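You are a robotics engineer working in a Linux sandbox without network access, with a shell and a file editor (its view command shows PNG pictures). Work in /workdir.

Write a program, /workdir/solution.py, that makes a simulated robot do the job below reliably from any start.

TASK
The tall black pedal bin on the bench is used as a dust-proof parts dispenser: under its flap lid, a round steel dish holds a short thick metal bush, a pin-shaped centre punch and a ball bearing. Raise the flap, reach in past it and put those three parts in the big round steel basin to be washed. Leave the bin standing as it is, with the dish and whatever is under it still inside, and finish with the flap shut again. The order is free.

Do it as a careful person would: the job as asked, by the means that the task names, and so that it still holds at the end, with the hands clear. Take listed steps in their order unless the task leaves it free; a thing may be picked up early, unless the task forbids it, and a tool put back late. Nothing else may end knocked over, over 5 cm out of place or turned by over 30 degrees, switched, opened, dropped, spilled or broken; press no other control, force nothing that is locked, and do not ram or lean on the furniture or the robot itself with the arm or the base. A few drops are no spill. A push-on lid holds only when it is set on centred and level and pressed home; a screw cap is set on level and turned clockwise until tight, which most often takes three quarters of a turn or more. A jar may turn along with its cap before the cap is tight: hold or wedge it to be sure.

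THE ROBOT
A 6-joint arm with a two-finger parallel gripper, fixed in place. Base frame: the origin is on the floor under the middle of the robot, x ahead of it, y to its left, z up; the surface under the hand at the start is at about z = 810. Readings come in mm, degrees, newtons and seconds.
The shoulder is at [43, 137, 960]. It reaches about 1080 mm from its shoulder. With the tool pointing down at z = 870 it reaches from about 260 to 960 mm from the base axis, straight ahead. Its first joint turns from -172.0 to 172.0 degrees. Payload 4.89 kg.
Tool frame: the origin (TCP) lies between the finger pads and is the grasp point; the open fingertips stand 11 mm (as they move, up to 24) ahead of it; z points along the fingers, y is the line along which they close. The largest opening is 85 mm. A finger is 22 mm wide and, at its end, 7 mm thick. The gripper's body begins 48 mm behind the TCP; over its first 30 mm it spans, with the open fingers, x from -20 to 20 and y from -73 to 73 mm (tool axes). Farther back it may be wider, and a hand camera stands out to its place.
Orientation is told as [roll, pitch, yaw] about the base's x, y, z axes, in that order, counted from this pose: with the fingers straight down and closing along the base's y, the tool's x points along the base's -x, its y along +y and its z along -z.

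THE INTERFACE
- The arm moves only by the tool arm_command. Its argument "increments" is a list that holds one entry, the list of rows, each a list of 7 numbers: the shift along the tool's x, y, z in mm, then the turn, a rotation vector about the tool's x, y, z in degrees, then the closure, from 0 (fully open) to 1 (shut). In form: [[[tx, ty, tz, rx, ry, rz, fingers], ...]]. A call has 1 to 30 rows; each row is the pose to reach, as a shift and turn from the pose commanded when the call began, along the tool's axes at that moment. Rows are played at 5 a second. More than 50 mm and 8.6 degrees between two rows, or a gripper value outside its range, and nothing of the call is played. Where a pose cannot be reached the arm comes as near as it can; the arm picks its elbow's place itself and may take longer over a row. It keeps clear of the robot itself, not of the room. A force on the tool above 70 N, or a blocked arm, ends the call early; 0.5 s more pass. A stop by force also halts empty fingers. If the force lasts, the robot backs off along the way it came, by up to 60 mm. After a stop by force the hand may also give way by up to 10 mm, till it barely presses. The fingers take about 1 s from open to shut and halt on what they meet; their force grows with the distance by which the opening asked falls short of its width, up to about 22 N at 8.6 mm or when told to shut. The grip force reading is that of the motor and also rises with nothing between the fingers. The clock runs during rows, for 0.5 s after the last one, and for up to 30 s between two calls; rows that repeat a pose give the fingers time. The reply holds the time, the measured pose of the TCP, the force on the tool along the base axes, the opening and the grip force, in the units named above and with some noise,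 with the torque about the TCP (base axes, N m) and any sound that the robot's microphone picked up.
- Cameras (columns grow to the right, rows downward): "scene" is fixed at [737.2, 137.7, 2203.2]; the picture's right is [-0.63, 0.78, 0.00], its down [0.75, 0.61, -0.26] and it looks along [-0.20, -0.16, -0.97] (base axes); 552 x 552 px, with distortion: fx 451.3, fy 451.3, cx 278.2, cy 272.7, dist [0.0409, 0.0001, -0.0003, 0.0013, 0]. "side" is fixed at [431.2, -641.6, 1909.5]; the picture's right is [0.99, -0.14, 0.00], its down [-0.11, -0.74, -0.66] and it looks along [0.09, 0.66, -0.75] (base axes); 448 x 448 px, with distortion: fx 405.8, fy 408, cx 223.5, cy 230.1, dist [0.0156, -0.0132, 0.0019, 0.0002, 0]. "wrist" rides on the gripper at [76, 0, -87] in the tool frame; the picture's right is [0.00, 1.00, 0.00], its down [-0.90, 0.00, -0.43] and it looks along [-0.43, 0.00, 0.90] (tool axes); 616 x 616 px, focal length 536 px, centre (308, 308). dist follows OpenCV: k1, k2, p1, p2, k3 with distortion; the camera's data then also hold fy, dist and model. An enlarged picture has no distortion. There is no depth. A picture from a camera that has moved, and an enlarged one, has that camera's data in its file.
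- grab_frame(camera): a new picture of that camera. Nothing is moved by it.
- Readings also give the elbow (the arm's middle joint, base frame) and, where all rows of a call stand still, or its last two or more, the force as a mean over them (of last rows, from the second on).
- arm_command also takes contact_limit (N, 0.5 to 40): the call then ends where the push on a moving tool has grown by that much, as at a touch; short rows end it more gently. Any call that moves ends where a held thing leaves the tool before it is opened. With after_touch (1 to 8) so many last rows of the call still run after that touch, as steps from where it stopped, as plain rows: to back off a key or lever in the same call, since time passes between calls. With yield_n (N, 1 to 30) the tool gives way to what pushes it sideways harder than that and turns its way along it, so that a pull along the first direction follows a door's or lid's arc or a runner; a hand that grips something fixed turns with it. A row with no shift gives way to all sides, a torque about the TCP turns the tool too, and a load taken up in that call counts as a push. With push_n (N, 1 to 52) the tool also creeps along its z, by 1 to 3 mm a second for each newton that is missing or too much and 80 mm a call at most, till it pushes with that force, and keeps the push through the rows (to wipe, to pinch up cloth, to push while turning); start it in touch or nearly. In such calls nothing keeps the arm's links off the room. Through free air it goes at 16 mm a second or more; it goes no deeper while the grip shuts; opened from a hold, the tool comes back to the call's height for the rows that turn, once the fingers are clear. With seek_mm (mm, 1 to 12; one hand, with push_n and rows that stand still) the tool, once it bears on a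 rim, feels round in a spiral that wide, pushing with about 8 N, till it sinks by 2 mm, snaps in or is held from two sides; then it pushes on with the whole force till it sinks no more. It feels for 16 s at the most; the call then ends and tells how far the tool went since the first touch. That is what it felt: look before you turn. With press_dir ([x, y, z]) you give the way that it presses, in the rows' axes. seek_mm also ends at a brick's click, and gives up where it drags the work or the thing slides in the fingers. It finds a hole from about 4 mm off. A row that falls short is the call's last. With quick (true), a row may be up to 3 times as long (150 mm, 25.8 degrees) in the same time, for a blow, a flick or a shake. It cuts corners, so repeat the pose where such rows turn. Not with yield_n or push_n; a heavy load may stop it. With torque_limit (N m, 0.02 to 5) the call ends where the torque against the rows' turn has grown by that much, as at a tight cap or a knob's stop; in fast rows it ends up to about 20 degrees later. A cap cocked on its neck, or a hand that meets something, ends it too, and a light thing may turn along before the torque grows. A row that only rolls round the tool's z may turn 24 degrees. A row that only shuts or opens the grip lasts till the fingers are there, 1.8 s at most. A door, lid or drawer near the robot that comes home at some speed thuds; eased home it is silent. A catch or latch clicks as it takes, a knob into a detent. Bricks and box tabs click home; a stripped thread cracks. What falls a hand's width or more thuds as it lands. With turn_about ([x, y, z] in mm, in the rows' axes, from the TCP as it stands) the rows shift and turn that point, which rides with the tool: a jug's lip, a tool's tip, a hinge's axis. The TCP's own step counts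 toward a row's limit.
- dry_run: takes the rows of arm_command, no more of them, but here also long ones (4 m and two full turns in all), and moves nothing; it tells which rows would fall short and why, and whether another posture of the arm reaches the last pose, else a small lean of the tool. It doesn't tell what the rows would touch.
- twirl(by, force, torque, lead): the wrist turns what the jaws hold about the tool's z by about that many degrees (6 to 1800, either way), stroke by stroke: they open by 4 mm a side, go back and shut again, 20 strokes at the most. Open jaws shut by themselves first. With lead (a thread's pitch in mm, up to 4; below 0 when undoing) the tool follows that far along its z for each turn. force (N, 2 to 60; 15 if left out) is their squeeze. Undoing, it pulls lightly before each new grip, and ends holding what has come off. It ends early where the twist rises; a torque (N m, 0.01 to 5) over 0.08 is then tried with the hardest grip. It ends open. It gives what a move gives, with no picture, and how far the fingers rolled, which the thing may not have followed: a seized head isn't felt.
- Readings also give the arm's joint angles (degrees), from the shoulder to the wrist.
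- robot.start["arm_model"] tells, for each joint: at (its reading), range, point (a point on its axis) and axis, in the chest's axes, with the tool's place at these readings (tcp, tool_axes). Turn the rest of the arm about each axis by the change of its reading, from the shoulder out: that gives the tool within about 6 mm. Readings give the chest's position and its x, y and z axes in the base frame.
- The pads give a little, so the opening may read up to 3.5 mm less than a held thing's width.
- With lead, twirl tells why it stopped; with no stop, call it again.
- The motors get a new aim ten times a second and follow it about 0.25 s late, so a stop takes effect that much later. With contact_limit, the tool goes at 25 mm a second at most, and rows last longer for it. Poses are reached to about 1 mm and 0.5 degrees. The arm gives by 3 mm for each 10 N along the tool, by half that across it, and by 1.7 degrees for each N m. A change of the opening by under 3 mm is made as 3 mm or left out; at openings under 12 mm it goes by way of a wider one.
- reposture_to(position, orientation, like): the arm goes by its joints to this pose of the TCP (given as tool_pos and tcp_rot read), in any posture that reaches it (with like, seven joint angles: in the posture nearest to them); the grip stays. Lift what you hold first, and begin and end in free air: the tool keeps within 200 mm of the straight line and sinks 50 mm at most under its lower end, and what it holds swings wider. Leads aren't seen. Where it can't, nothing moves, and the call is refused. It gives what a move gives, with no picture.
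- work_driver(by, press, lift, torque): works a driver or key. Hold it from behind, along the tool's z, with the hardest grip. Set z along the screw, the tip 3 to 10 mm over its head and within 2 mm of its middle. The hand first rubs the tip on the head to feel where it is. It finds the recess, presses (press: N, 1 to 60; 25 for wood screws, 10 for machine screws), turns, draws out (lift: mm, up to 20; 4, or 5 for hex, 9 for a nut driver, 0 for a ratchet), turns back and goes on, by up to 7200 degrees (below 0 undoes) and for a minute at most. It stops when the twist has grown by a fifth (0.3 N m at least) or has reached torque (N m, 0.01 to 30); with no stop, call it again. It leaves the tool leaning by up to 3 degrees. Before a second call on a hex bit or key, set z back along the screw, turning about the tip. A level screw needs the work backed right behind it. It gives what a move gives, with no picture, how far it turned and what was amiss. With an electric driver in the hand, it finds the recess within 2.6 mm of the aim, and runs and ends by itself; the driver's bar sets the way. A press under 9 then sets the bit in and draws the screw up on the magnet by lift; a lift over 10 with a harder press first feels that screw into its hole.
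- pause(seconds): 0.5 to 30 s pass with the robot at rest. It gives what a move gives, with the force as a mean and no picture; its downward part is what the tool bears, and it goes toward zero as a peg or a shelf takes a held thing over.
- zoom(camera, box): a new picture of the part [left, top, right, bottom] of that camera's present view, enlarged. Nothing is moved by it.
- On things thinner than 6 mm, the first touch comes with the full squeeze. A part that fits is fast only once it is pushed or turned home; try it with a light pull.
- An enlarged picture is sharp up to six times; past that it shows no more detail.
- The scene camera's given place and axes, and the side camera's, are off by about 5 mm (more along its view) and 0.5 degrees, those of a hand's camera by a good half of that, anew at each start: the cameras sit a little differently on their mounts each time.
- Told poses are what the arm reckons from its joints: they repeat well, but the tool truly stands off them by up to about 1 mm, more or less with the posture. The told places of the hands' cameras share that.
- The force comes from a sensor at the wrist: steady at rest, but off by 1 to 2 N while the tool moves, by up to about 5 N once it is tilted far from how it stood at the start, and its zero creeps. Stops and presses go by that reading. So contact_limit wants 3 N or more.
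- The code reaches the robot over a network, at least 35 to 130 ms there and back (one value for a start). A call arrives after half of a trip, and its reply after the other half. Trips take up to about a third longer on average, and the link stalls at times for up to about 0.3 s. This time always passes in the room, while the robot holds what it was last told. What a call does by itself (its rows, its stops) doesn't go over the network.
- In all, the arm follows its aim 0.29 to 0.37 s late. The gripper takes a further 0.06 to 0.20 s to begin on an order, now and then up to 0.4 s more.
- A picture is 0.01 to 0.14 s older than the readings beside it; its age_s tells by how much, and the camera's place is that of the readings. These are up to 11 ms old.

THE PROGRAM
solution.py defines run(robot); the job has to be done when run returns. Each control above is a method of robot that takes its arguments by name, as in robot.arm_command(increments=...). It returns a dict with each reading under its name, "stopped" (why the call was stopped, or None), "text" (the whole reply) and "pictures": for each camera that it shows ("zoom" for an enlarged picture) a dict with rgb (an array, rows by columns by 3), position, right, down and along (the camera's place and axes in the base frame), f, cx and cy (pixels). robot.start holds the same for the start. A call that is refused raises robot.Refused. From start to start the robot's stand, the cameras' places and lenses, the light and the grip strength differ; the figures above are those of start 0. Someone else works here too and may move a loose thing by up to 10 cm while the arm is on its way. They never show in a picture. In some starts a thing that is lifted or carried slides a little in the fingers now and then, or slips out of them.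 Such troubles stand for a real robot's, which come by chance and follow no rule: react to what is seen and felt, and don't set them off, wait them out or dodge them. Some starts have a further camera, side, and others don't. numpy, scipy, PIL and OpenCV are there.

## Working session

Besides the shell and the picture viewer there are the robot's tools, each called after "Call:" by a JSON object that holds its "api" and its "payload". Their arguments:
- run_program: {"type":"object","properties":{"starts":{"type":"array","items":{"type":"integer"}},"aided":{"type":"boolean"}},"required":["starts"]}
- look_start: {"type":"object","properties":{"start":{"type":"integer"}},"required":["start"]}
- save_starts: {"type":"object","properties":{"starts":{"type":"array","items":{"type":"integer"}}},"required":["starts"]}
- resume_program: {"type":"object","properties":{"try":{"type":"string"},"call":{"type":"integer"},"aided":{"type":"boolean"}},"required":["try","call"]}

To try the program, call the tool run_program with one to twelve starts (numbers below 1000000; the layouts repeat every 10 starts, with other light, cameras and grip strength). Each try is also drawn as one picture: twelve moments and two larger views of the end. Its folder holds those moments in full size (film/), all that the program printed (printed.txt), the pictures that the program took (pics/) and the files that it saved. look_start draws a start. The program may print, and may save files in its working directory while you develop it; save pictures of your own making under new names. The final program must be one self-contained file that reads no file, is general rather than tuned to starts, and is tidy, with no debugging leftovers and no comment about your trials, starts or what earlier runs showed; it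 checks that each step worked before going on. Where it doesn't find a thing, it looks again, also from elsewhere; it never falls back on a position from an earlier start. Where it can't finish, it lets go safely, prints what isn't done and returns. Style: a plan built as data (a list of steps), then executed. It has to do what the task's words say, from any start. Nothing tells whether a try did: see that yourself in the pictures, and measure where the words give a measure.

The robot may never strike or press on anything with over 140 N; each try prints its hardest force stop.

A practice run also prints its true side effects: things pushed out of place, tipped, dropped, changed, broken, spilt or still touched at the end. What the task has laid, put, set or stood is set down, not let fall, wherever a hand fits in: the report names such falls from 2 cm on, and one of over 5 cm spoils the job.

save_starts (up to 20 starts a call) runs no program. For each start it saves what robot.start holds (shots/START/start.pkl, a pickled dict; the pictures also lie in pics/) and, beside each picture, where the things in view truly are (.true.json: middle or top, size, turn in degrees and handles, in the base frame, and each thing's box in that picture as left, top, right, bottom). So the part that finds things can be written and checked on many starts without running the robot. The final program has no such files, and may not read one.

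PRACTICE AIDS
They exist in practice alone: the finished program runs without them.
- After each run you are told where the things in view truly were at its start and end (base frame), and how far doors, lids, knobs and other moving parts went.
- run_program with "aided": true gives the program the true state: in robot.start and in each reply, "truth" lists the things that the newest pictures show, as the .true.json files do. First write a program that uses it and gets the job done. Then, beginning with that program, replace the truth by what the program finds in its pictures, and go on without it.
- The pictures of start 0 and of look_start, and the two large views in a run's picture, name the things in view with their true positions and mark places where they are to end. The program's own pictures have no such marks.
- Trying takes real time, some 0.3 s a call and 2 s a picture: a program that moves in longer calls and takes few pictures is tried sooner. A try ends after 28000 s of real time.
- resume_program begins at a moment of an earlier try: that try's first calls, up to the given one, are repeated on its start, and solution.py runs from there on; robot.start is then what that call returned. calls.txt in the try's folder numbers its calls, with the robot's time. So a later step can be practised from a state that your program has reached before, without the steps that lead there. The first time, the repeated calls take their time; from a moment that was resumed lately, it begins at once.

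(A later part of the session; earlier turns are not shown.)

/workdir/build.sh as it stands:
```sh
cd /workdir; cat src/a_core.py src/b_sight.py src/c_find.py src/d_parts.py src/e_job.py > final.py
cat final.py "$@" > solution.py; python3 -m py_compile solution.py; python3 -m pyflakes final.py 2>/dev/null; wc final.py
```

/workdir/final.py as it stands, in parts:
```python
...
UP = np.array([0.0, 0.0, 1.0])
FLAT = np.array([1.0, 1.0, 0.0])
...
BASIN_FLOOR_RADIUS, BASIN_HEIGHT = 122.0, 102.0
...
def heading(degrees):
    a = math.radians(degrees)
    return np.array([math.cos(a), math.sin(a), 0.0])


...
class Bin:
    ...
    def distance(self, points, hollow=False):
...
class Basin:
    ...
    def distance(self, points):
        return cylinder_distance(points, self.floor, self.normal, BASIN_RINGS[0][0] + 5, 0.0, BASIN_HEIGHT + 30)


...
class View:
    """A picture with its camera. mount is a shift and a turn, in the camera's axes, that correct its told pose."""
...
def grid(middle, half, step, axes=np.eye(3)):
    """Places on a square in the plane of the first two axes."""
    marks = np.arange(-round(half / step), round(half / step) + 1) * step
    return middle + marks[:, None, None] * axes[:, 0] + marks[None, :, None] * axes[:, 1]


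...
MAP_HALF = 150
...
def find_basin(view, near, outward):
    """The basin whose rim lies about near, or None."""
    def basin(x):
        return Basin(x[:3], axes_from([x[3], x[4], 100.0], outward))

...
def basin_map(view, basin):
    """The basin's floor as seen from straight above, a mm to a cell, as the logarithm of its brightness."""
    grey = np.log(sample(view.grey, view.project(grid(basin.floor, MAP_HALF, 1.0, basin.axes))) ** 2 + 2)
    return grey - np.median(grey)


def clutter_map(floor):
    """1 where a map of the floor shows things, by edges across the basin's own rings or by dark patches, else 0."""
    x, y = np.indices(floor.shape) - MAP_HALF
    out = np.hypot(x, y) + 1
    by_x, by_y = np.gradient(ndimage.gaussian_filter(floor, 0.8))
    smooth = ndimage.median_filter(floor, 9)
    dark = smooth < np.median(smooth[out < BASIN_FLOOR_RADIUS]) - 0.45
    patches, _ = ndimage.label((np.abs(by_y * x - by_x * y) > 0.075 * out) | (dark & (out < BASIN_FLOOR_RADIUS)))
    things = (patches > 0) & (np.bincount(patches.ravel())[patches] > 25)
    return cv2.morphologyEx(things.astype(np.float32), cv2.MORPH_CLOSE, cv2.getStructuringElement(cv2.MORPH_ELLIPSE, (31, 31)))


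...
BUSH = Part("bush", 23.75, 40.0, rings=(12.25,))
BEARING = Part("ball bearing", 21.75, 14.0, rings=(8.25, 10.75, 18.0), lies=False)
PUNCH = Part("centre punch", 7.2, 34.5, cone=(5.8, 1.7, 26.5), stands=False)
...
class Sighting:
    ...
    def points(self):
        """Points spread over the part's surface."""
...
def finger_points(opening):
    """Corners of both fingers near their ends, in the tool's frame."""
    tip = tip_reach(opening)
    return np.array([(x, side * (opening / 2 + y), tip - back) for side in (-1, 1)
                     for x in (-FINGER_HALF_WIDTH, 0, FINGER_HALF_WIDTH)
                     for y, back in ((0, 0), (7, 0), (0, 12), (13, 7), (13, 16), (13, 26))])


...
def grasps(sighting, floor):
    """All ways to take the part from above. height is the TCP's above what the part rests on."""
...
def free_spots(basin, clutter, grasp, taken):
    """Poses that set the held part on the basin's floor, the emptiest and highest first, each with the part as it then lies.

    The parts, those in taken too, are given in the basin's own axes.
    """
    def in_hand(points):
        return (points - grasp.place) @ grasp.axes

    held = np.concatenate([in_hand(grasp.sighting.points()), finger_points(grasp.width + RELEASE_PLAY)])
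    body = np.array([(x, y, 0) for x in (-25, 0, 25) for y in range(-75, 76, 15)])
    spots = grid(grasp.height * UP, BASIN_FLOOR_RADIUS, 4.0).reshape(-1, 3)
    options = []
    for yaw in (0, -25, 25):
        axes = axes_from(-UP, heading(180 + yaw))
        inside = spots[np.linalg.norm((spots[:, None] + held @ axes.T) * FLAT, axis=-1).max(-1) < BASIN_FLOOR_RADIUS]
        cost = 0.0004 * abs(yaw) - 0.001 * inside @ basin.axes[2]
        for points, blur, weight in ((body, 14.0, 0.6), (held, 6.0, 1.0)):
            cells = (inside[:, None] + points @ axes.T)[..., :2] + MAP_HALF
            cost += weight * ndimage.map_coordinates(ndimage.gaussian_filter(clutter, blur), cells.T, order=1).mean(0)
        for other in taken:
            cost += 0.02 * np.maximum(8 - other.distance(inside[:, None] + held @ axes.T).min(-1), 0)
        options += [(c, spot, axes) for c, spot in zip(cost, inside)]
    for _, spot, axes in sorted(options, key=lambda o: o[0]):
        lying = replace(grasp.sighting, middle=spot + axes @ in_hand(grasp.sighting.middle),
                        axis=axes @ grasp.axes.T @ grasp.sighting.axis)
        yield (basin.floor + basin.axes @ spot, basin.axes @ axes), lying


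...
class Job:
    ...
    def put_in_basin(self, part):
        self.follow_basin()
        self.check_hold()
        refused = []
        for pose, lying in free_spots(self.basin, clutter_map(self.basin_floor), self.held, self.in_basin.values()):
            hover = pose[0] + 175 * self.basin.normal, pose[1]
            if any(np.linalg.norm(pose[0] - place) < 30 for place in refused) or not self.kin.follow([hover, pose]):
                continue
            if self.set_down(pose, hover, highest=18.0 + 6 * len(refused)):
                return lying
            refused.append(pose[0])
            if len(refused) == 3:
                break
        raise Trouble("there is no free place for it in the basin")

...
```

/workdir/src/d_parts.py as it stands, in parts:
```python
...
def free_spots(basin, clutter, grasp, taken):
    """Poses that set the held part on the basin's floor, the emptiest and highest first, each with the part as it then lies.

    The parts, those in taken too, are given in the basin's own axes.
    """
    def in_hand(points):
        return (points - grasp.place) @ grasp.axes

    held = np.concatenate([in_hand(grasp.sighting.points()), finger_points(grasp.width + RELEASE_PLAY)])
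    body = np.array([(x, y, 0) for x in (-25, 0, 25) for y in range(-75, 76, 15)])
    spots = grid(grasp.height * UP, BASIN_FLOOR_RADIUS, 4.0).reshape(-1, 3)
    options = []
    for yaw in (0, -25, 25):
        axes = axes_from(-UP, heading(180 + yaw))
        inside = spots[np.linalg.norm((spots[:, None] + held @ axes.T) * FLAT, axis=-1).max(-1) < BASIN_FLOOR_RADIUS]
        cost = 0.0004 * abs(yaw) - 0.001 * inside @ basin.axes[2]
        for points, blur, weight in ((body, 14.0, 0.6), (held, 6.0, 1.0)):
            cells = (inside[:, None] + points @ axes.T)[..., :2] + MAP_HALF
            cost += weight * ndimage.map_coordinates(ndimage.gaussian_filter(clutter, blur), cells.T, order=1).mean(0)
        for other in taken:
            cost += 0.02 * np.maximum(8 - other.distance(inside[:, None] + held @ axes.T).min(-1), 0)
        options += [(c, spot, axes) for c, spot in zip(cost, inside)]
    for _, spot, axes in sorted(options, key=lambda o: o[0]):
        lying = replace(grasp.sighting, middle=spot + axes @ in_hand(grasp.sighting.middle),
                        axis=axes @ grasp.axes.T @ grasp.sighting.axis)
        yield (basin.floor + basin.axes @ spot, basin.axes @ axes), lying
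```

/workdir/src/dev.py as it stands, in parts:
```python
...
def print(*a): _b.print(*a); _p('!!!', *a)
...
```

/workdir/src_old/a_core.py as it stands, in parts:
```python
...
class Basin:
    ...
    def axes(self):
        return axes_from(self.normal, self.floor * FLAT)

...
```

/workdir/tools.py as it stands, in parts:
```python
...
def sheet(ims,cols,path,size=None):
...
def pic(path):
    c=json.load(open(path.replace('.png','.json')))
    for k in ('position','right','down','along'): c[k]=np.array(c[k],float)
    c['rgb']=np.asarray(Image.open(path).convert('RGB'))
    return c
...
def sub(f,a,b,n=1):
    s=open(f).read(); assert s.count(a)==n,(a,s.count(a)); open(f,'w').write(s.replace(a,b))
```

```bash
cd /workdir; for s in 21 22; do echo; cut -c1-200 runs/012_start$s/trace.txt | sed -n '/^pick/,$p' | grep -v "find_dish\|find_part"; done; ls runs/012_start21/pics runs/012_start21/film
```

```text
pick 101.5 [544.5, -7.1, 1226.6] F [0.2, 0.0, -1.0] w 47.6 [-17, -2, 80, 77, 90, 23] None 
travel 106.1 [326.1, 586.6, 1259.9] F [0.3, -0.3, -0.7] w 47.6 [54, 23, 44, 68, 90, -7] None 
    find_basin Basin(floor=array([375.2, 673.8, 854. ]), axes=array([[ 0.5, -0.9, -0.1],       [ 0.9,  0.5, -0.1],       [ 0.2, -0.1,  1. ]])) 1.4s
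travel 110.0 [401.9, 727.7, 1082.2] F [0.2, -0.2, -0.6] w 47.6 [56, 38, 50, 98, 92, -5] None 
touch 121.5 [423.1, 748.0, 910.8] F [-0.3, -0.7, 0.9] w 47.6 [55, 47, 61, 117, 92, -6] stopped in row 3: the force on the tool  True
fingers 123.1 [423.1, 748.0, 910.8] F [-0.2, -0.3, 0.7] w 57.2 [55, 47, 61, 117, 92, -6] None 
set_down 126.7 [401.1, 728.0, 1081.6] F [-0.1, -0.8, 0.0] w 57.2 [56, 38, 51, 98, 92, -6] None 
put_in_basin 126.7 [401.1, 728.0, 1081.6] F [-0.1, -0.8, 0.0] w 57.2 [56, 38, 51, 98, 92, -6] None [96. -8. 20.]
fingers 128.4 [401.1, 728.0, 1081.6] F [-0.1, -0.6, 0.4] w 85.3 [56, 38, 50, 98, 92, -6] None 
travel 131.5 [325.8, 586.7, 1260.4] F [-0.1, 0.3, 0.0] w 85.3 [54, 24, 43, 66, 90, -7] None 
    find_basin Basin(floor=array([375.3, 673.6, 854. ]), axes=array([[ 0.5, -0.9, -0.1],       [ 0.9,  0.5, -0.1],       [ 0.2, -0. ,  1. ]])) 1.4s
    changed_area 3851 0.0s
choose_grasp 131.5 [325.8, 586.7, 1260.4] F [-0.1, 0.3, 0.0] w 85.3 [54, 24, 43, 66, 90, -7] None (array([ 492.4,   10.7, 1072.7]), 10, 56.5)
fingers 134.8 [325.7, 586.7, 1260.4] F [0.2, 0.0, 0.0] w 57.2 [54, 24, 43, 66, 90, -7] None 
travel 144.7 [491.5, 10.9, 1227.3] F [0.1, 0.4, 0.6] w 57.2 [-17, -10, 86, 77, 90, 154] None 
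fingers 154.7 [492.5, 10.6, 1072.5] F [0.1, 0.2, 0.2] w 43.2 [-17, -10, 109, 99, 90, 153] None 
pick 158.3 [492.6, 10.5, 1226.6] F [0.1, 0.2, -1.1] w 43.2 [-17, -10, 86, 77, 90, 153] None 
travel 167.0 [326.4, 586.5, 1260.1] F [0.4, 0.1, -1.0] w 43.2 [54, 24, 44, 67, 90, -7] None 
    find_basin Basin(floor=array([374.7, 674. , 853.8]), axes=array([[ 0.5, -0.9, -0.1],       [ 0.9,  0.5, -0.1],       [ 0.2, -0. ,  1. ]])) 1.4s
travel 170.9 [268.3, 597.7, 1034.5] F [-0.3, -0.4, -0.9] w 43.2 [60, 15, 92, 116, 93, 23] None 
touch 182.5 [288.2, 617.9, 862.2] F [-0.1, -0.2, 1.0] w 43.2 [59, 29, 100, 138, 92, 22] stopped in row 3: the force on the tool  True
fingers 184.0 [288.2, 617.8, 862.2] F [0.1, -0.3, 0.6] w 52.5 [59, 29, 100, 138, 92, 22] None 
set_down 187.8 [267.0, 597.7, 1034.6] F [0.2, -0.3, -0.2] w 52.5 [60, 15, 92, 116, 92, 23] None 
put_in_basin 187.8 [267.0, 597.7, 1034.6] F [0.2, -0.3, -0.2] w 52.5 [60, 15, 92, 116, 92, 23] None [-88.  48.   7.]
fingers 189.5 [266.9, 597.6, 1034.6] F [0.1, -0.1, -0.3] w 85.3 [60, 15, 92, 116, 92, 23] None 
travel 193.5 [325.0, 587.0, 1260.0] F [0.2, -0.1, 0.3] w 85.3 [54, 23, 44, 67, 90, -7] None 
    find_basin Basin(floor=array([375.2, 673.8, 854.2]), axes=array([[ 0.5, -0.9, -0.1],       [ 0.9,  0.5, -0.1],       [ 0.2, -0.1,  1. ]])) 1.3s
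    changed_area 8128 0.0s
choose_grasp 193.5 [325.0, 587.0, 1260.0] F [0.2, -0.1, 0.3] w 85.3 [54, 23, 44, 67, 90, -7] None (array([ 544.8,   35.8, 1075.1]), -46, 27.4)
fingers 196.8 [325.0, 586.9, 1260.0] F [0.1, -0.2, -0.1] w 27.6 [54, 23, 44, 67, 90, -7] None 
travel 201.0 [544.9, 35.5, 1227.4] F [-0.1, 0.2, 0.9] w 27.6 [-12, -2, 80, 77, 90, -146] None 
fingers 211.3 [545.1, 35.9, 1075.3] F [0.3, 0.1, 0.7] w 13.5 [-12, -2, 102, 100, 90, -146] None 
pick 214.9 [543.9, 35.9, 1226.7] F [-0.2, 0.3, -1.0] w 13.5 [-12, -2, 80, 78, 90, -146] None 
travel 220.1 [326.0, 586.2, 1260.1] F [0.0, 0.2, -0.3] w 13.5 [54, 24, 43, 67, 90, -7] None 
    find_basin Basin(floor=array([374.5, 673. , 853.7]), axes=array([[ 0.5, -0.9, -0.1],       [ 0.9,  0.5, -0.1],       [ 0.2, -0. ,  1. ]])) 1.2s
travel 224.7 [332.3, 749.4, 1062.7] F [-0.2, 0.0, -0.4] w 13.5 [61, 38, 54, 101, 93, -25] None 
touch 235.9 [352.9, 770.1, 891.8] F [-0.2, -0.2, 0.6] w 13.5 [61, 47, 64, 120, 92, -26] stopped in row 3: the force on the tool  True
fingers 237.4 [352.9, 770.1, 891.8] F [-0.2, 0.0, 0.3] w 23.9 [61, 47, 64, 120, 92, -26] None 
set_down 241.2 [331.1, 750.1, 1063.0] F [0.6, 0.2, -0.1] w 23.9 [61, 38, 54, 101, 93, -25] None 
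put_in_basin 241.2 [331.1, 750.1, 1063.0] F [0.6, 0.2, -0.1] w 23.9 [61, 38, 54, 101, 93, -25] None [77.3 62.7  7.2]
fingers 243.2 [331.5, 749.8, 1063.1] F [0.1, 0.0, -0.1] w 85.3 [61, 38, 54, 101, 93, -25] None 
travel 245.3 [326.4, 586.4, 1259.9] F [-0.1, 0.4, 0.1] w 85.3 [54, 23, 44, 67, 90, -7] None 
    find_basin Basin(floor=array([373.3, 672. , 854.1]), axes=array([[ 0.5, -0.9, -0.1],       [ 0.9,  0.5, -0.1],       [ 0.2, -0. ,  1. ]])) 1.4s
    changed_area 286 0.0s
travel 252.9 [489.4, 47.6, 1222.9] F [0.0, 0.1, 0.2] w 85.3 [-12, -10, 87, 77, 90, 33] None 
fingers 255.0 [489.4, 47.5, 1222.4] F [0.2, 0.5, 0.3] w 38.5 [-12, -10, 87, 77, 90, 33] None 
travel 259.8 [581.5, -126.9, 1462.1] F [-0.7, -0.5, 0.8] w 38.5 [-49, 9, 39, 42, 44, -95] None 
reach_tab 261.8 [597.3, -108.3, 1438.8] F [-0.5, -0.7, 1.1] w 38.5 [-46, 6, 48, 50, 44, -91] None 
fingers 263.6 [597.4, -108.1, 1439.1] F [-0.6, -1.1, 1.0] w 5.2 [-46, 6, 47, 50, 44, -91] None 
fingers 265.1 [597.4, -108.2, 1439.1] F [-0.8, -1.0, 0.9] w 14.0 [-46, 6, 47, 50, 44, -91] None 
touch 275.8 [394.7, 104.5, 1159.0] F [2.8, 1.6, 2.4] w 14.0 [22, -8, 153, 234, 132, -89] stopped in row 3: the force on the tool  True
feel_tab 275.8 [394.7, 104.5, 1159.0] F [2.8, 1.6, 2.4] w 14.0 [22, -8, 153, 234, 132, -89] stopped in row 3: the force on the tool  1162.0
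fingers 278.3 [394.0, 105.2, 1161.9] F [2.8, 2.2, 0.4] w 38.0 [22, -8, 152, 234, 132, -90] None 
leave_tab 279.4 [361.2, 117.0, 1162.0] F [3.2, 1.8, 1.1] w 38.0 [31, -9, 153, 234, 140, -90] None 
fingers 281.3 [361.2, 117.1, 1162.0] F [3.3, 1.8, 0.8] w 85.3 [31, -9, 153, 234, 140, -90] None 
travel 287.1 [522.8, 45.4, 1361.0] F [1.2, 1.3, 0.4] w 85.3 [2, 4, 57, 60, 116, -90] None 
    find_flap [ 524.    14.3 1161.2] 0.2s
    find_front [-0.7  0.7  0. ] 0.0s
flap_is_shut 287.1 [522.8, 45.4, 1361.0] F [1.2, 1.3, 0.4] w 85.3 [2, 4, 57, 60, 116, -90] None True
!!! The three parts are in the basin and the flap is shut.

pick 99.1 [429.5, -389.2, 1226.1] F [1.5, -1.0, -1.4] w 47.5 [-61, 5, 72, 77, 90, 19] None 
travel 105.6 [693.3, 182.0, 1260.3] F [1.1, 0.2, -1.1] w 47.3 [4, 27, 39, 65, 90, -10] None 
    find_basin Basin(floor=array([791.3, 212.1, 853.4]), axes=array([[ 1. , -0.3, -0.2],       [ 0.3,  1. ,  0. ],       [ 0.2, -0. ,  1. ]])) 1.4s
travel 110.5 [850.7, 222.4, 1080.9] F [0.9, -0.3, -1.0] w 47.3 [7, 42, 45, 96, 91, -8] None 
touch 121.9 [880.3, 221.7, 910.5] F [0.3, 0.0, 0.9] w 47.3 [6, 49, 56, 115, 92, -9] stopped in row 3: the force on the tool  True
fingers 123.3 [880.3, 221.7, 910.5] F [0.3, 0.3, 0.9] w 56.4 [6, 49, 56, 115, 92, -9] None 
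set_down 126.9 [852.1, 222.5, 1080.6] F [0.5, -1.0, -0.7] w 56.4 [7, 42, 45, 96, 91, -8] None 
put_in_basin 126.9 [852.1, 222.5, 1080.6] F [0.5, -1.0, -0.7] w 56.4 [7, 42, 45, 96, 91, -8] None [ 96. -16.  20.]
fingers 128.6 [852.1, 222.6, 1080.8] F [0.0, -1.0, -0.5] w 85.2 [7, 42, 44, 96, 91, -8] None 
travel 131.1 [692.9, 182.6, 1260.3] F [1.2, 0.0, 0.1] w 85.2 [4, 27, 39, 65, 90, -10] None 
    find_basin Basin(floor=array([791.5, 212.2, 853.4]), axes=array([[ 1. , -0.3, -0.2],       [ 0.3,  1. ,  0. ],       [ 0.2, -0. ,  1. ]])) 1.4s
    changed_area 3989 0.0s
choose_grasp 131.1 [692.9, 182.6, 1260.3] F [1.2, 0.0, 0.1] w 85.2 [4, 27, 39, 65, 90, -10] None (array([ 404.7, -339.2, 1071.8]), -40, 56.5)
fingers 134.2 [693.1, 182.7, 1260.3] F [1.0, 0.1, -0.1] w 56.4 [4, 27, 39, 65, 90, -10] None 
travel 144.4 [405.0, -339.7, 1226.4] F [1.3, -0.6, 0.1] w 56.4 [-61, -2, 80, 77, 90, 160] None 
fingers 154.1 [404.7, -339.9, 1071.5] F [0.9, 0.2, 1.3] w 43.2 [-61, -3, 103, 101, 90, 159] None 
pick 157.7 [405.0, -339.8, 1226.8] F [0.3, -0.4, -0.3] w 42.7 [-61, -2, 80, 77, 90, 160] None 
travel 166.2 [693.0, 182.2, 1260.0] F [1.0, -0.4, -0.3] w 42.7 [4, 26, 39, 65, 90, -10] None 
    find_basin Basin(floor=array([791.1, 212. , 853.3]), axes=array([[ 1. , -0.3, -0.2],       [ 0.3,  1. ,  0. ],       [ 0.2, -0. ,  1. ]])) 1.4s
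travel 172.1 [662.3, 235.6, 1033.4] F [1.1, 0.3, -0.6] w 42.7 [10, 16, 90, 116, 92, 20] None 
touch 183.9 [690.7, 235.7, 859.6] F [0.5, -0.7, -0.2] w 42.7 [10, 31, 98, 138, 92, 20] stopped in row 2: the force on the tool  True
fingers 185.4 [690.7, 235.7, 859.6] F [0.3, -0.6, 0.0] w 52.8 [10, 31, 98, 138, 92, 20] None 
set_down 189.1 [661.6, 235.8, 1033.7] F [-0.4, -0.4, -0.3] w 52.8 [10, 16, 90, 116, 92, 20] None 
put_in_basin 189.1 [661.6, 235.8, 1033.7] F [-0.4, -0.4, -0.3] w 52.8 [10, 16, 90, 116, 92, 20] None [-88.  48.   7.]
fingers 190.8 [661.7, 235.8, 1033.6] F [-0.3, -0.1, 0.0] w 85.2 [10, 16, 90, 116, 92, 20] None 
travel 193.0 [693.0, 181.9, 1259.9] F [1.1, 0.0, 0.2] w 85.2 [4, 26, 40, 66, 90, -10] None 
    find_basin Basin(floor=array([790.9, 212.1, 853.4]), axes=array([[ 1. , -0.3, -0.2],       [ 0.3,  1. ,  0. ],       [ 0.2, -0. ,  1. ]])) 1.3s
    changed_area 8348 0.0s
choose_grasp 193.0 [693.0, 181.9, 1259.9] F [1.1, 0.0, 0.2] w 85.2 [4, 26, 40, 66, 90, -10] None (array([ 459.7, -356.7, 1074.2]), -90, 27.4)
fingers 196.4 [693.0, 181.8, 1259.8] F [1.2, -0.3, 0.7] w 27.6 [4, 26, 39, 66, 90, -10] None 
travel 201.8 [460.2, -356.3, 1226.7] F [1.0, 0.0, 0.3] w 27.6 [-56, 5, 72, 77, 90, -146] None 
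fingers 212.3 [459.4, -357.3, 1074.1] F [0.8, 0.2, 0.7] w 13.9 [-56, 4, 96, 100, 90, -146] None 
pick 216.2 [460.3, -355.0, 1227.0] F [0.5, 0.0, -0.7] w 13.9 [-56, 5, 73, 78, 90, -146] None 
travel 222.4 [693.1, 182.1, 1260.6] F [0.9, 0.1, -0.7] w 13.9 [4, 26, 40, 66, 90, -10] None 
    find_basin Basin(floor=array([790.8, 212.1, 853. ]), axes=array([[ 1. , -0.3, -0.2],       [ 0.3,  1. ,  0. ],       [ 0.2, -0. ,  1. ]])) 1.3s
travel 228.1 [818.1, 287.0, 1062.0] F [-0.3, -0.9, -0.3] w 13.9 [12, 40, 51, 100, 92, -3] None 
touch 239.6 [848.7, 287.4, 891.2] F [0.3, 0.0, 0.2] w 13.7 [12, 49, 60, 118, 92, -4] stopped in row 3: the force on the tool  True
fingers 241.1 [848.0, 286.6, 891.4] F [0.0, 0.0, 0.3] w 24.0 [12, 49, 60, 118, 92, -4] None 
set_down 245.2 [819.0, 287.7, 1062.2] F [-0.1, -1.1, 0.2] w 24.0 [12, 40, 50, 100, 92, -3] None 
put_in_basin 245.2 [819.0, 287.7, 1062.2] F [-0.1, -1.1, 0.2] w 24.0 [12, 40, 50, 100, 92, -3] None [77.  56.   7.2]
fingers 247.2 [819.0, 287.7, 1062.4] F [0.0, -0.9, 0.3] w 84.7 [12, 40, 50, 100, 92, -3] None 
travel 250.5 [694.1, 182.4, 1259.9] F [0.9, 0.2, 0.1] w 84.7 [4, 27, 39, 65, 90, -10] None 
    find_basin Basin(floor=array([789.9, 212. , 853.2]), axes=array([[ 1. , -0.3, -0.2],       [ 0.3,  1. ,  0. ],       [ 0.2, -0. ,  1. ]])) 1.4s
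    changed_area 582 0.0s
travel 258.0 [429.4, -310.7, 1221.4] F [0.3, -0.5, 1.2] w 84.7 [-56, -3, 81, 78, 90, 33] None 
fingers 260.0 [429.4, -310.7, 1221.4] F [0.4, -0.6, 1.4] w 38.4 [-56, -3, 81, 78, 90, 33] None 
travel 266.0 [371.0, -499.3, 1461.8] F [-1.9, -0.1, -0.8] w 38.4 [-90, 16, 31, 46, 44, -90] None 
reach_tab 268.1 [395.9, -498.0, 1438.0] F [-1.8, 0.7, -0.1] w 38.4 [-87, 13, 41, 55, 44, -86] None 
fingers 270.1 [395.9, -498.1, 1438.1] F [-1.9, 0.4, 0.5] w 5.3 [-87, 13, 40, 54, 44, -86] None 
fingers 271.4 [395.7, -498.2, 1438.5] F [-2.1, 0.3, -0.4] w 13.9 [-87, 14, 40, 54, 44, -86] None 
touch 282.5 [402.6, -203.5, 1158.7] F [0.0, -3.5, -0.8] w 13.9 [-30, -3, 149, 235, 124, -89] stopped in row 3: the force on the tool  True
feel_tab 282.5 [402.6, -203.5, 1158.7] F [0.0, -3.5, -0.8] w 13.9 [-30, -3, 149, 235, 124, -89] stopped in row 3: the force on the tool  1161.65
fingers 284.9 [402.7, -203.6, 1162.1] F [1.0, -4.2, -1.9] w 37.9 [-30, -3, 148, 236, 125, -90] None 
leave_tab 286.0 [388.0, -171.4, 1161.6] F [0.7, -4.1, -2.5] w 37.9 [-23, -5, 150, 234, 132, -90] None 
fingers 287.9 [388.0, -171.5, 1161.7] F [0.9, -4.2, -2.2] w 85.2 [-23, -5, 150, 234, 132, -90] None 
travel 293.7 [450.3, -334.9, 1360.6] F [1.2, -1.6, -0.3] w 85.2 [-44, 9, 51, 62, 116, -94] None 
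    find_flap [ 430.2 -359.3 1160.7] 0.2s
    find_front [-0.  1.  0.] 0.0s
flap_is_shut 293.7 [450.3, -334.9, 1360.6] F [1.2, -1.6, -0.3] w 85.2 [-44, 9, 51, 62, 116, -94] None True
!!! The three parts are in the basin and the flap is shut.
runs/012_start21/film:
00_0s.png
01_12s.png
02_36s.png
03_57s.png
04_73s.png
05_100s.png
06_123s.png
07_150s.png
08_178s.png
09_213s.png
10_251s.png
11_287s.png

runs/012_start21/pics:
000_scene.json
000_scene.png
000_side.json
000_side.png
000_wrist.json
000_wrist.png
002_scene.json
002_scene.png
003_side.json
003_side.png
007_wrist.json
007_wrist.png
008_scene.json
008_scene.png
009_side.json
009_side.png
014_wrist.json
014_wrist.png
020_wrist.json
020_wrist.png
043_wrist.json
043_wrist.png
048_wrist.json
048_wrist.png
053_wrist.json
053_wrist.png
059_wrist.json
059_wrist.png
070_wrist.json
070_wrist.png
086_wrist.json
086_wrist.png
094_wrist.json
094_wrist.png
106_wrist.json
106_wrist.png
122_wrist.json
122_wrist.png
127_wrist.json
127_wrist.png
137_wrist.json
137_wrist.png
152_wrist.json
152_wrist.png
158_wrist.json
158_wrist.png
177_wrist.json
177_wrist.png
```

View /workdir/runs/012_start21/film.png

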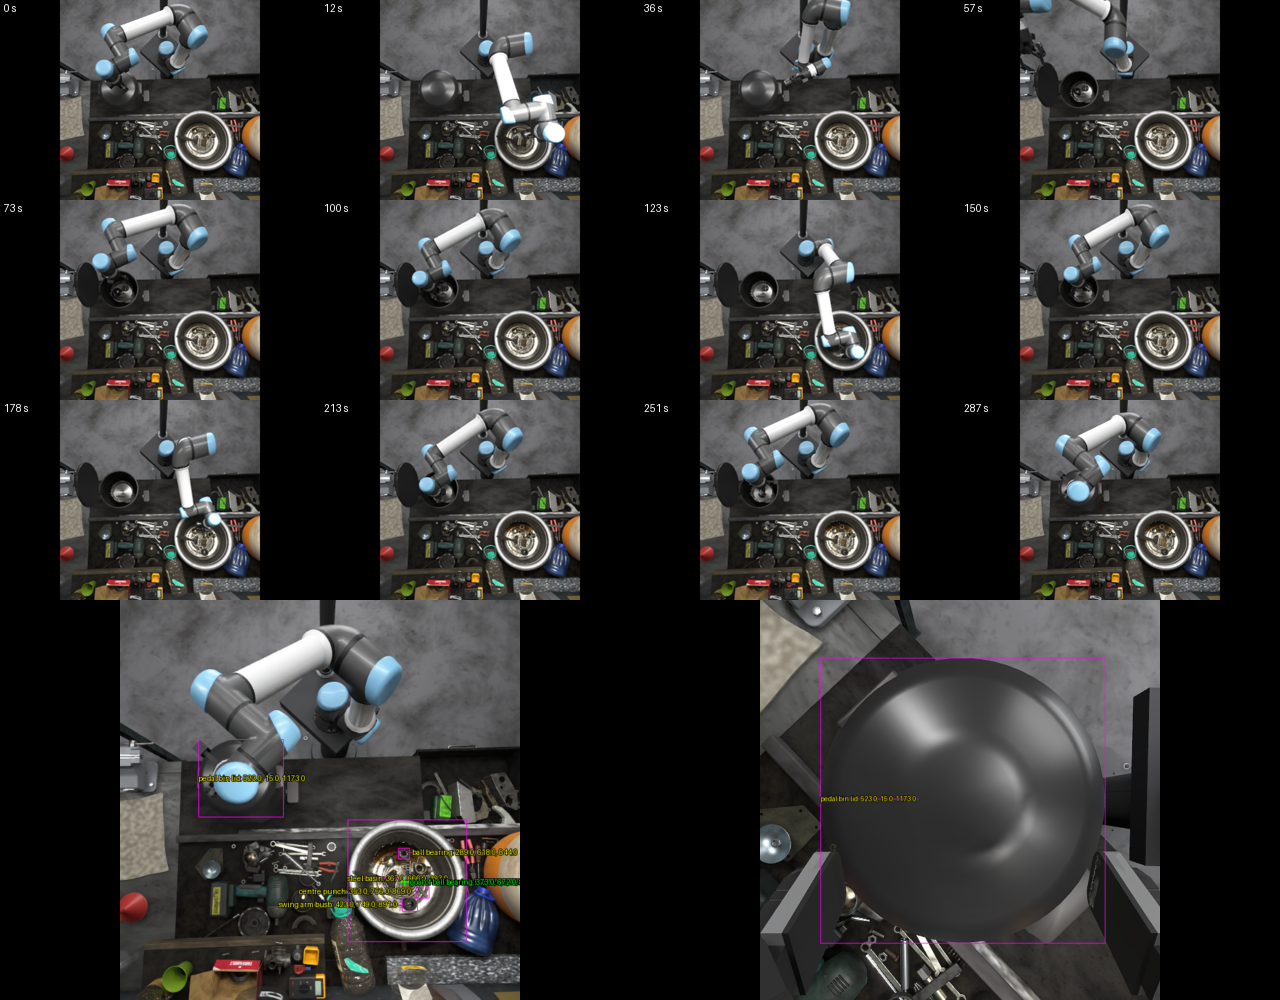

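```bash
cd /workdir && ls runs/012_start22/pics | grep png | tr '\n' ' '; python - <<'E'
import tools,glob
from PIL import Image
import numpy as np
d='runs/012_start21/pics/'
tools.sheet([np.asarray(Image.open(d+n+'_wrist.png').convert('RGB')) for n in ('007','070','086','106','122','152')],3,'/tmp/a.png')
E
```

```text
000_scene.png 000_side.png 000_wrist.png 002_scene.png 003_side.png 007_wrist.png 008_scene.png 009_side.png 015_wrist.png 020_wrist.png 044_wrist.png 050_wrist.png 054_wrist.png 059_wrist.png 072_wrist.png 088_wrist.png 097_wrist.png 109_wrist.png 125_wrist.png 131_wrist.png 142_wrist.png 159_wrist.png 165_wrist.png 185_wrist.png 
```

View /tmp/a.png

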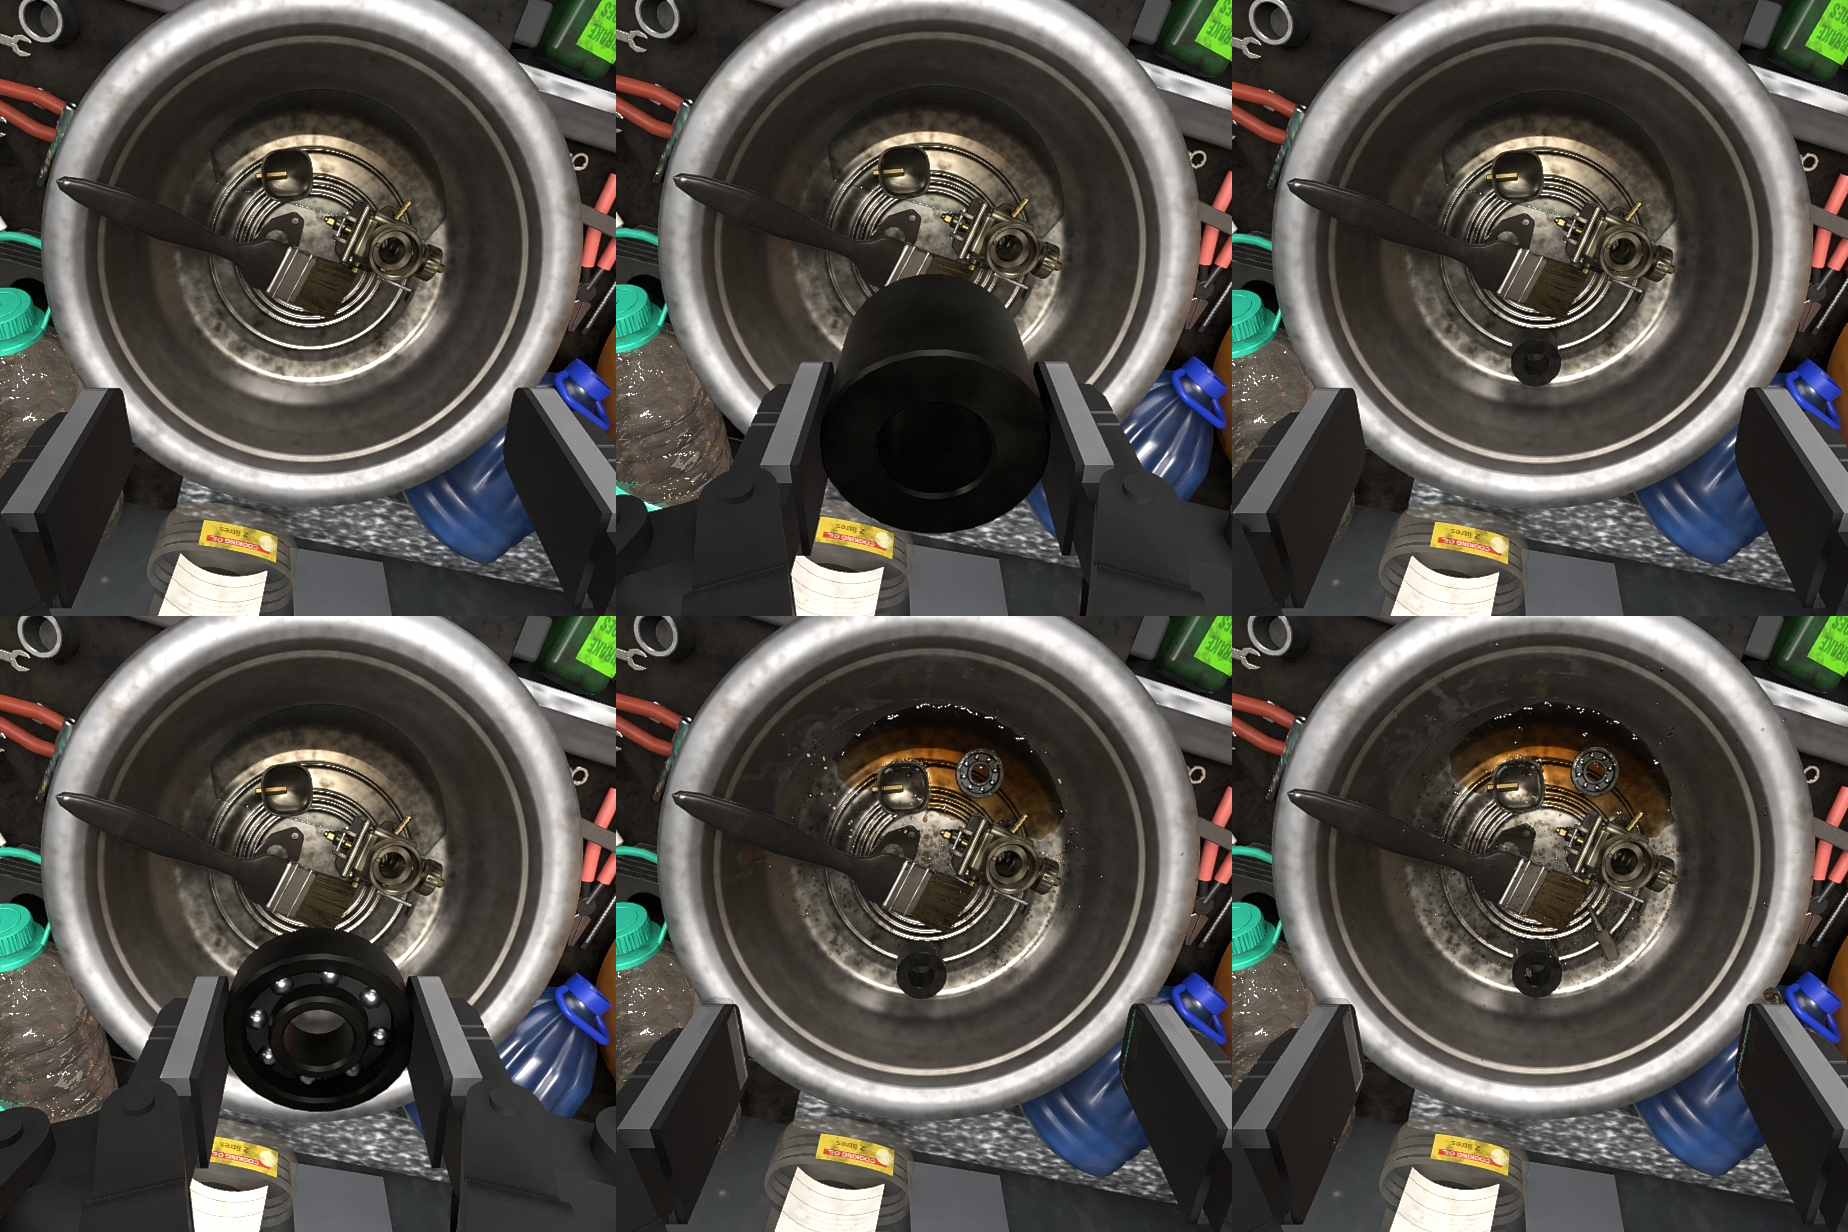

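```bash
cd /workdir && cat t15.py | head -60; grep -n "put_in_basin" runs/012_start20/trace.txt runs/011_start2/trace.txt | cut -c1-200; ls runs/012_start20/pics/*wrist.png runs/011_start*/pics/00[5-9]*wrist.png
```

```text
from tools import *
exec(''.join(open('src/'+f).read() for f in ('a_core.py','b_sight.py','c_find.py','d_parts.py')))
np.set_printoptions(precision=1,suppress=True,linewidth=200)
import time
M=pickle.load(open('mounts.pkl','rb'))
rng=np.random.default_rng(1); ims=[]
for s,L in logs():
    if s==8: continue
    mount=M[s][:6]
    V=lambda t: View(tagged(L,t)[0]['pic'],mount)
    T=tagged(L,'dish0')[0]['truth']
    bs=T['steel basin']; n = unit(UP - heading(bs['yaw'] + 90) * math.tan(math.radians(10))); bf=np.array(bs['centre']) - 51 * n; t3=time.time()
    v=V('basin1')
    bb=[find_basin(v,bf+100*n+rng.uniform(-1,1,3)*[90,90,15],bf*FLAT) for _ in range(1)]; b=bb[0]
    m=basin_map(v,b); cl=clutter_map(m)
    fl=np.array([0,0,0.]); o=[]
    im=np.dstack([np.clip(128+m*70,0,255)]*3); im[...,0]=np.maximum(im[...,0],cl*255)
    taken=[]
    for sg in (Sighting(BUSH,UP*20,UP),Sighting(BEARING,UP*7,UP),Sighting(PUNCH,UP*7,heading(0))):
        g=next(grasps(sg,fl)); (p,A),ly=next(free_spots(b,cl,g,taken)); o.append([t.distance(ly.points()).min().round().item() for t in taken]); taken.append(ly); q=(p-b.floor)@b.axes; o.append(q[:2])
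        pts=((sg.points()-g.place)@g.axes@A.T+p-b.floor)@b.axes
        for x,y,_ in pts+150: im[int(x)-1:int(x)+1,int(y)-1:int(y)+1]=(0,255,0)
        for x,y,_ in (finger_points(g.opening)@A.T+p-b.floor)@b.axes+150: im[int(x)-1:int(x)+1,int(y)-1:int(y)+1]=(0,128,255)
    ims.append(im.astype(np.uint8))
    m2,m3=basin_map(V('basin2'),b),basin_map(V('basin3'),b)
    mm=m2.copy(); mm[170:,190:]=m3[170:,190:]; m0=m2.copy(); m0[:170]=m3[:170]
    print(s,[('%.1f°'%math.degrees(math.acos(b.normal@n)),np.abs(b.floor-bf).max().round(1).item()) for b in bb],o,changed_area(m2,m3,(0,0),150),changed_area(m2,mm,(62,58),50))
sheet(ims[:12],4,'v.png',450)
runs/012_start20/trace.txt:42:put_in_basin 120.9 [896.1, 265.1, 1081.0] F [-0.5, 0.1, -0.1] w 56.4 [9, 56, 19, 84, 92, -8] None [ 92. -24.  20.]
runs/012_start20/trace.txt:60:put_in_basin 184.1 [858.4, 323.7, 1059.6] F [-0.5, -0.5, 0.1] w 52.4 [14, 50, 32, 92, 92, 21] None [68. 44.  7.]
runs/012_start20/trace.txt:78:put_in_basin 238.0 [883.4, 202.4, 1066.4] F [-0.6, -0.4, -0.5] w 23.2 [5, 46, 38, 95, 91, 12] None [ 53.3 -78.7   7.2]
runs/011_start2/trace.txt:42:put_in_basin 124.4 [851.8, 206.5, 1082.0] F [-0.3, 0.4, 0.1] w 56.8 [6, 41, 45, 95, 91, 15] None [ 92. -32.  20.]
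runs/011_start2/trace.txt:104:put_in_basin 195.2 [815.3, 295.1, 1062.8] F [-0.6, 0.1, 0.4] w 23.2 [13, 40, 50, 100, 93, -28] None [77.3 62.7  7.2]
runs/011_start0/pics/007_wrist.png
runs/011_start1/pics/007_wrist.png
runs/011_start2/pics/007_wrist.png
runs/012_start20/pics/000_wrist.png
runs/012_start20/pics/009_wrist.png
runs/012_start20/pics/017_wrist.png
runs/012_start20/pics/022_wrist.png
runs/012_start20/pics/046_wrist.png
runs/012_start20/pics/050_wrist.png
runs/012_start20/pics/054_wrist.png
runs/012_start20/pics/059_wrist.png
runs/012_start20/pics/072_wrist.png
runs/012_start20/pics/090_wrist.png
runs/012_start20/pics/098_wrist.png
runs/012_start20/pics/113_wrist.png
runs/012_start20/pics/129_wrist.png
runs/012_start20/pics/135_wrist.png
runs/012_start20/pics/145_wrist.png
runs/012_start20/pics/161_wrist.png
runs/012_start20/pics/166_wrist.png
runs/012_start20/pics/186_wrist.png
```

```bash
cd /workdir && python - <<'E'
from tools import sub
sub('src/c_find.py','''def clutter_map(floor):
    """1 where a map of the floor shows things, by edges across the basin's own rings or by dark patches, else 0."""
''','''def clutter_map(floor, known):
    """1 where a map of the floor shows things other than the known parts, else 0.

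    Things show by their edges across the basin's own rings, or as dark patches.
    """
''')
sub('src/c_find.py','''    patches, _ = ndimage.label((np.abs(by_y * x - by_x * y) > 0.075 * out) | (dark & (out < BASIN_FLOOR_RADIUS)))
''','''    marks = (np.abs(by_y * x - by_x * y) > 0.075 * out) | (dark & (out < BASIN_FLOOR_RADIUS))
    for part in known:
        marks &= part.distance(grid(part.middle[2] * UP, MAP_HALF, 1.0)) > 4 + part.middle[2] / 2
    patches, _ = ndimage.label(marks)
''')
sub('src/d_parts.py','''    The parts, those in taken too, are given in the basin's own axes.
''','''    The low half is left out, as the washing fluid stands there. Parts, those in taken too, are in the basin's own axes.
''')
sub('src/d_parts.py','''    spots = grid(grasp.height * UP, BASIN_FLOOR_RADIUS, 4.0).reshape(-1, 3)
''','''    spots = grid(grasp.height * UP, BASIN_FLOOR_RADIUS, 4.0).reshape(-1, 3)
    spots = spots[(spots * FLAT) @ basin.axes[2] > -1]
''')
sub('src/e_job.py','''        for pose, lying in free_spots(self.basin, clutter_map(self.basin_floor), self.held, self.in_basin.values()):
''','''        known = self.in_basin.values()
        for pose, lying in free_spots(self.basin, clutter_map(self.basin_floor, known), self.held, known):
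''')
E
sh build.sh src/dev.py
cat > t21.py <<'E'
from tools import *
from final import *
np.set_printoptions(precision=1,suppress=True,linewidth=200)
ims=[]
import sys
for d in sorted(glob.glob('runs/01[12]_start*')):
    fs=sorted(glob.glob(d+'/pics/0[01][0-9]_wrist.png'))[1]
    v=View(pic(fs)); 
    near=v.place+v.axes[:,2]*440
    b=find_basin(v,near,near*FLAT); m=basin_map(v,b); cl=clutter_map(m,[])
    im=np.dstack([np.clip(128+m*70,0,255)]*3); im[...,0]=np.maximum(im[...,0],cl*200)
    taken=[];o=[]; fl=np.zeros(3)
    for sg in (Sighting(BUSH,UP*20,UP),Sighting(BEARING,UP*7,UP),Sighting(PUNCH,UP*7,heading(0))):
        g=next(grasps(sg,fl)); (p,A),ly=next(free_spots(b,cl,g,taken)); taken.append(ly); q=(p-b.floor)@b.axes; o.append(q[:2])
        pts=((sg.points()-g.place)@g.axes@A.T+p-b.floor)@b.axes
        for x,y,_ in pts+150: im[int(x)-1:int(x)+1,int(y)-1:int(y)+1]=(0,255,0)
        for x,y,_ in (finger_points(g.width+9)@A.T+p-b.floor)@b.axes+150: im[int(x)-1:int(x)+1,int(y)-1:int(y)+1]=(0,128,255)
    ims.append(im.astype(np.uint8)); print(d,o)
sheet(ims[:12],3,'/tmp/a.png',550)
E
python t21.py
```

```text
 1274  7111 59199 final.py
runs/011_start0 [array([ 96., -16.]), array([80., 56.]), array([ 68., -68.])]
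runs/011_start1 [array([ 96., -16.]), array([80., 56.]), array([ 72., -68.])]
runs/011_start2 [array([ 88., -44.]), array([92., 40.]), array([ 48., -80.])]
runs/012_start20 [array([ 96., -16.]), array([80., 56.]), array([ 68., -68.])]
runs/012_start21 [array([ 96., -16.]), array([80., 56.]), array([ 72., -68.])]
runs/012_start22 [array([ 96., -16.]), array([80., 56.]), array([ 72., -68.])]
```

View /tmp/a.png

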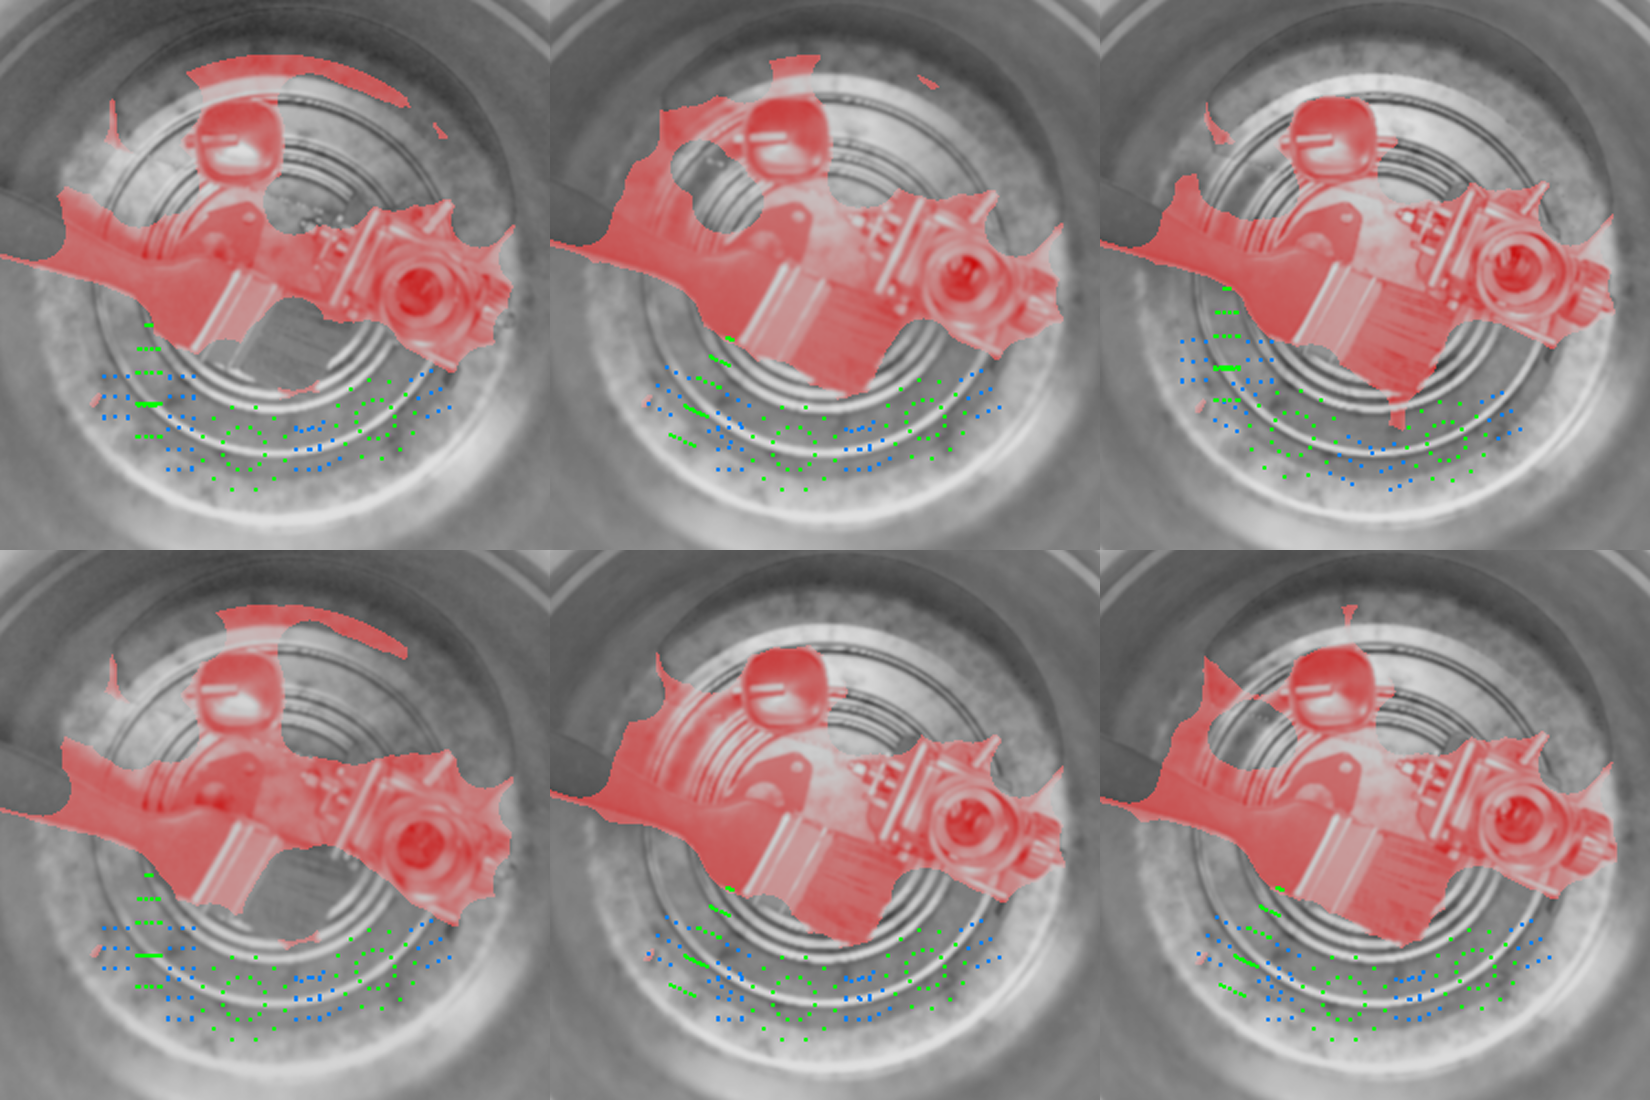

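```bash
cd /workdir && python - <<'E'
from tools import sub
sub('src/d_parts.py','''            cost += weight * ndimage.map_coordinates(ndimage.gaussian_filter(clutter, blur), cells.T, order=1).mean(0)
''','''            under = ndimage.map_coordinates(ndimage.gaussian_filter(clutter, blur), cells.T, order=1)
            cost += weight * (under.mean(0) + 0.2 * under.max(0))
''')
E
sh build.sh src/dev.py; python t21.py
```

```text
 1275  7118 59248 final.py
runs/011_start0 [array([ 96., -16.]), array([68., 52.]), array([ 72., -60.])]
runs/011_start1 [array([ 88., -44.]), array([92., 40.]), array([88., 44.])]
runs/011_start2 [array([ 88., -44.]), array([88., 48.]), array([72., 68.])]
runs/012_start20 [array([ 96., -16.]), array([68., 52.]), array([ 68., -68.])]
runs/012_start21 [array([ 88., -44.]), array([92., 40.]), array([88., 44.])]
runs/012_start22 [array([ 92., -32.]), array([92., 40.]), array([ 56., -76.])]
```

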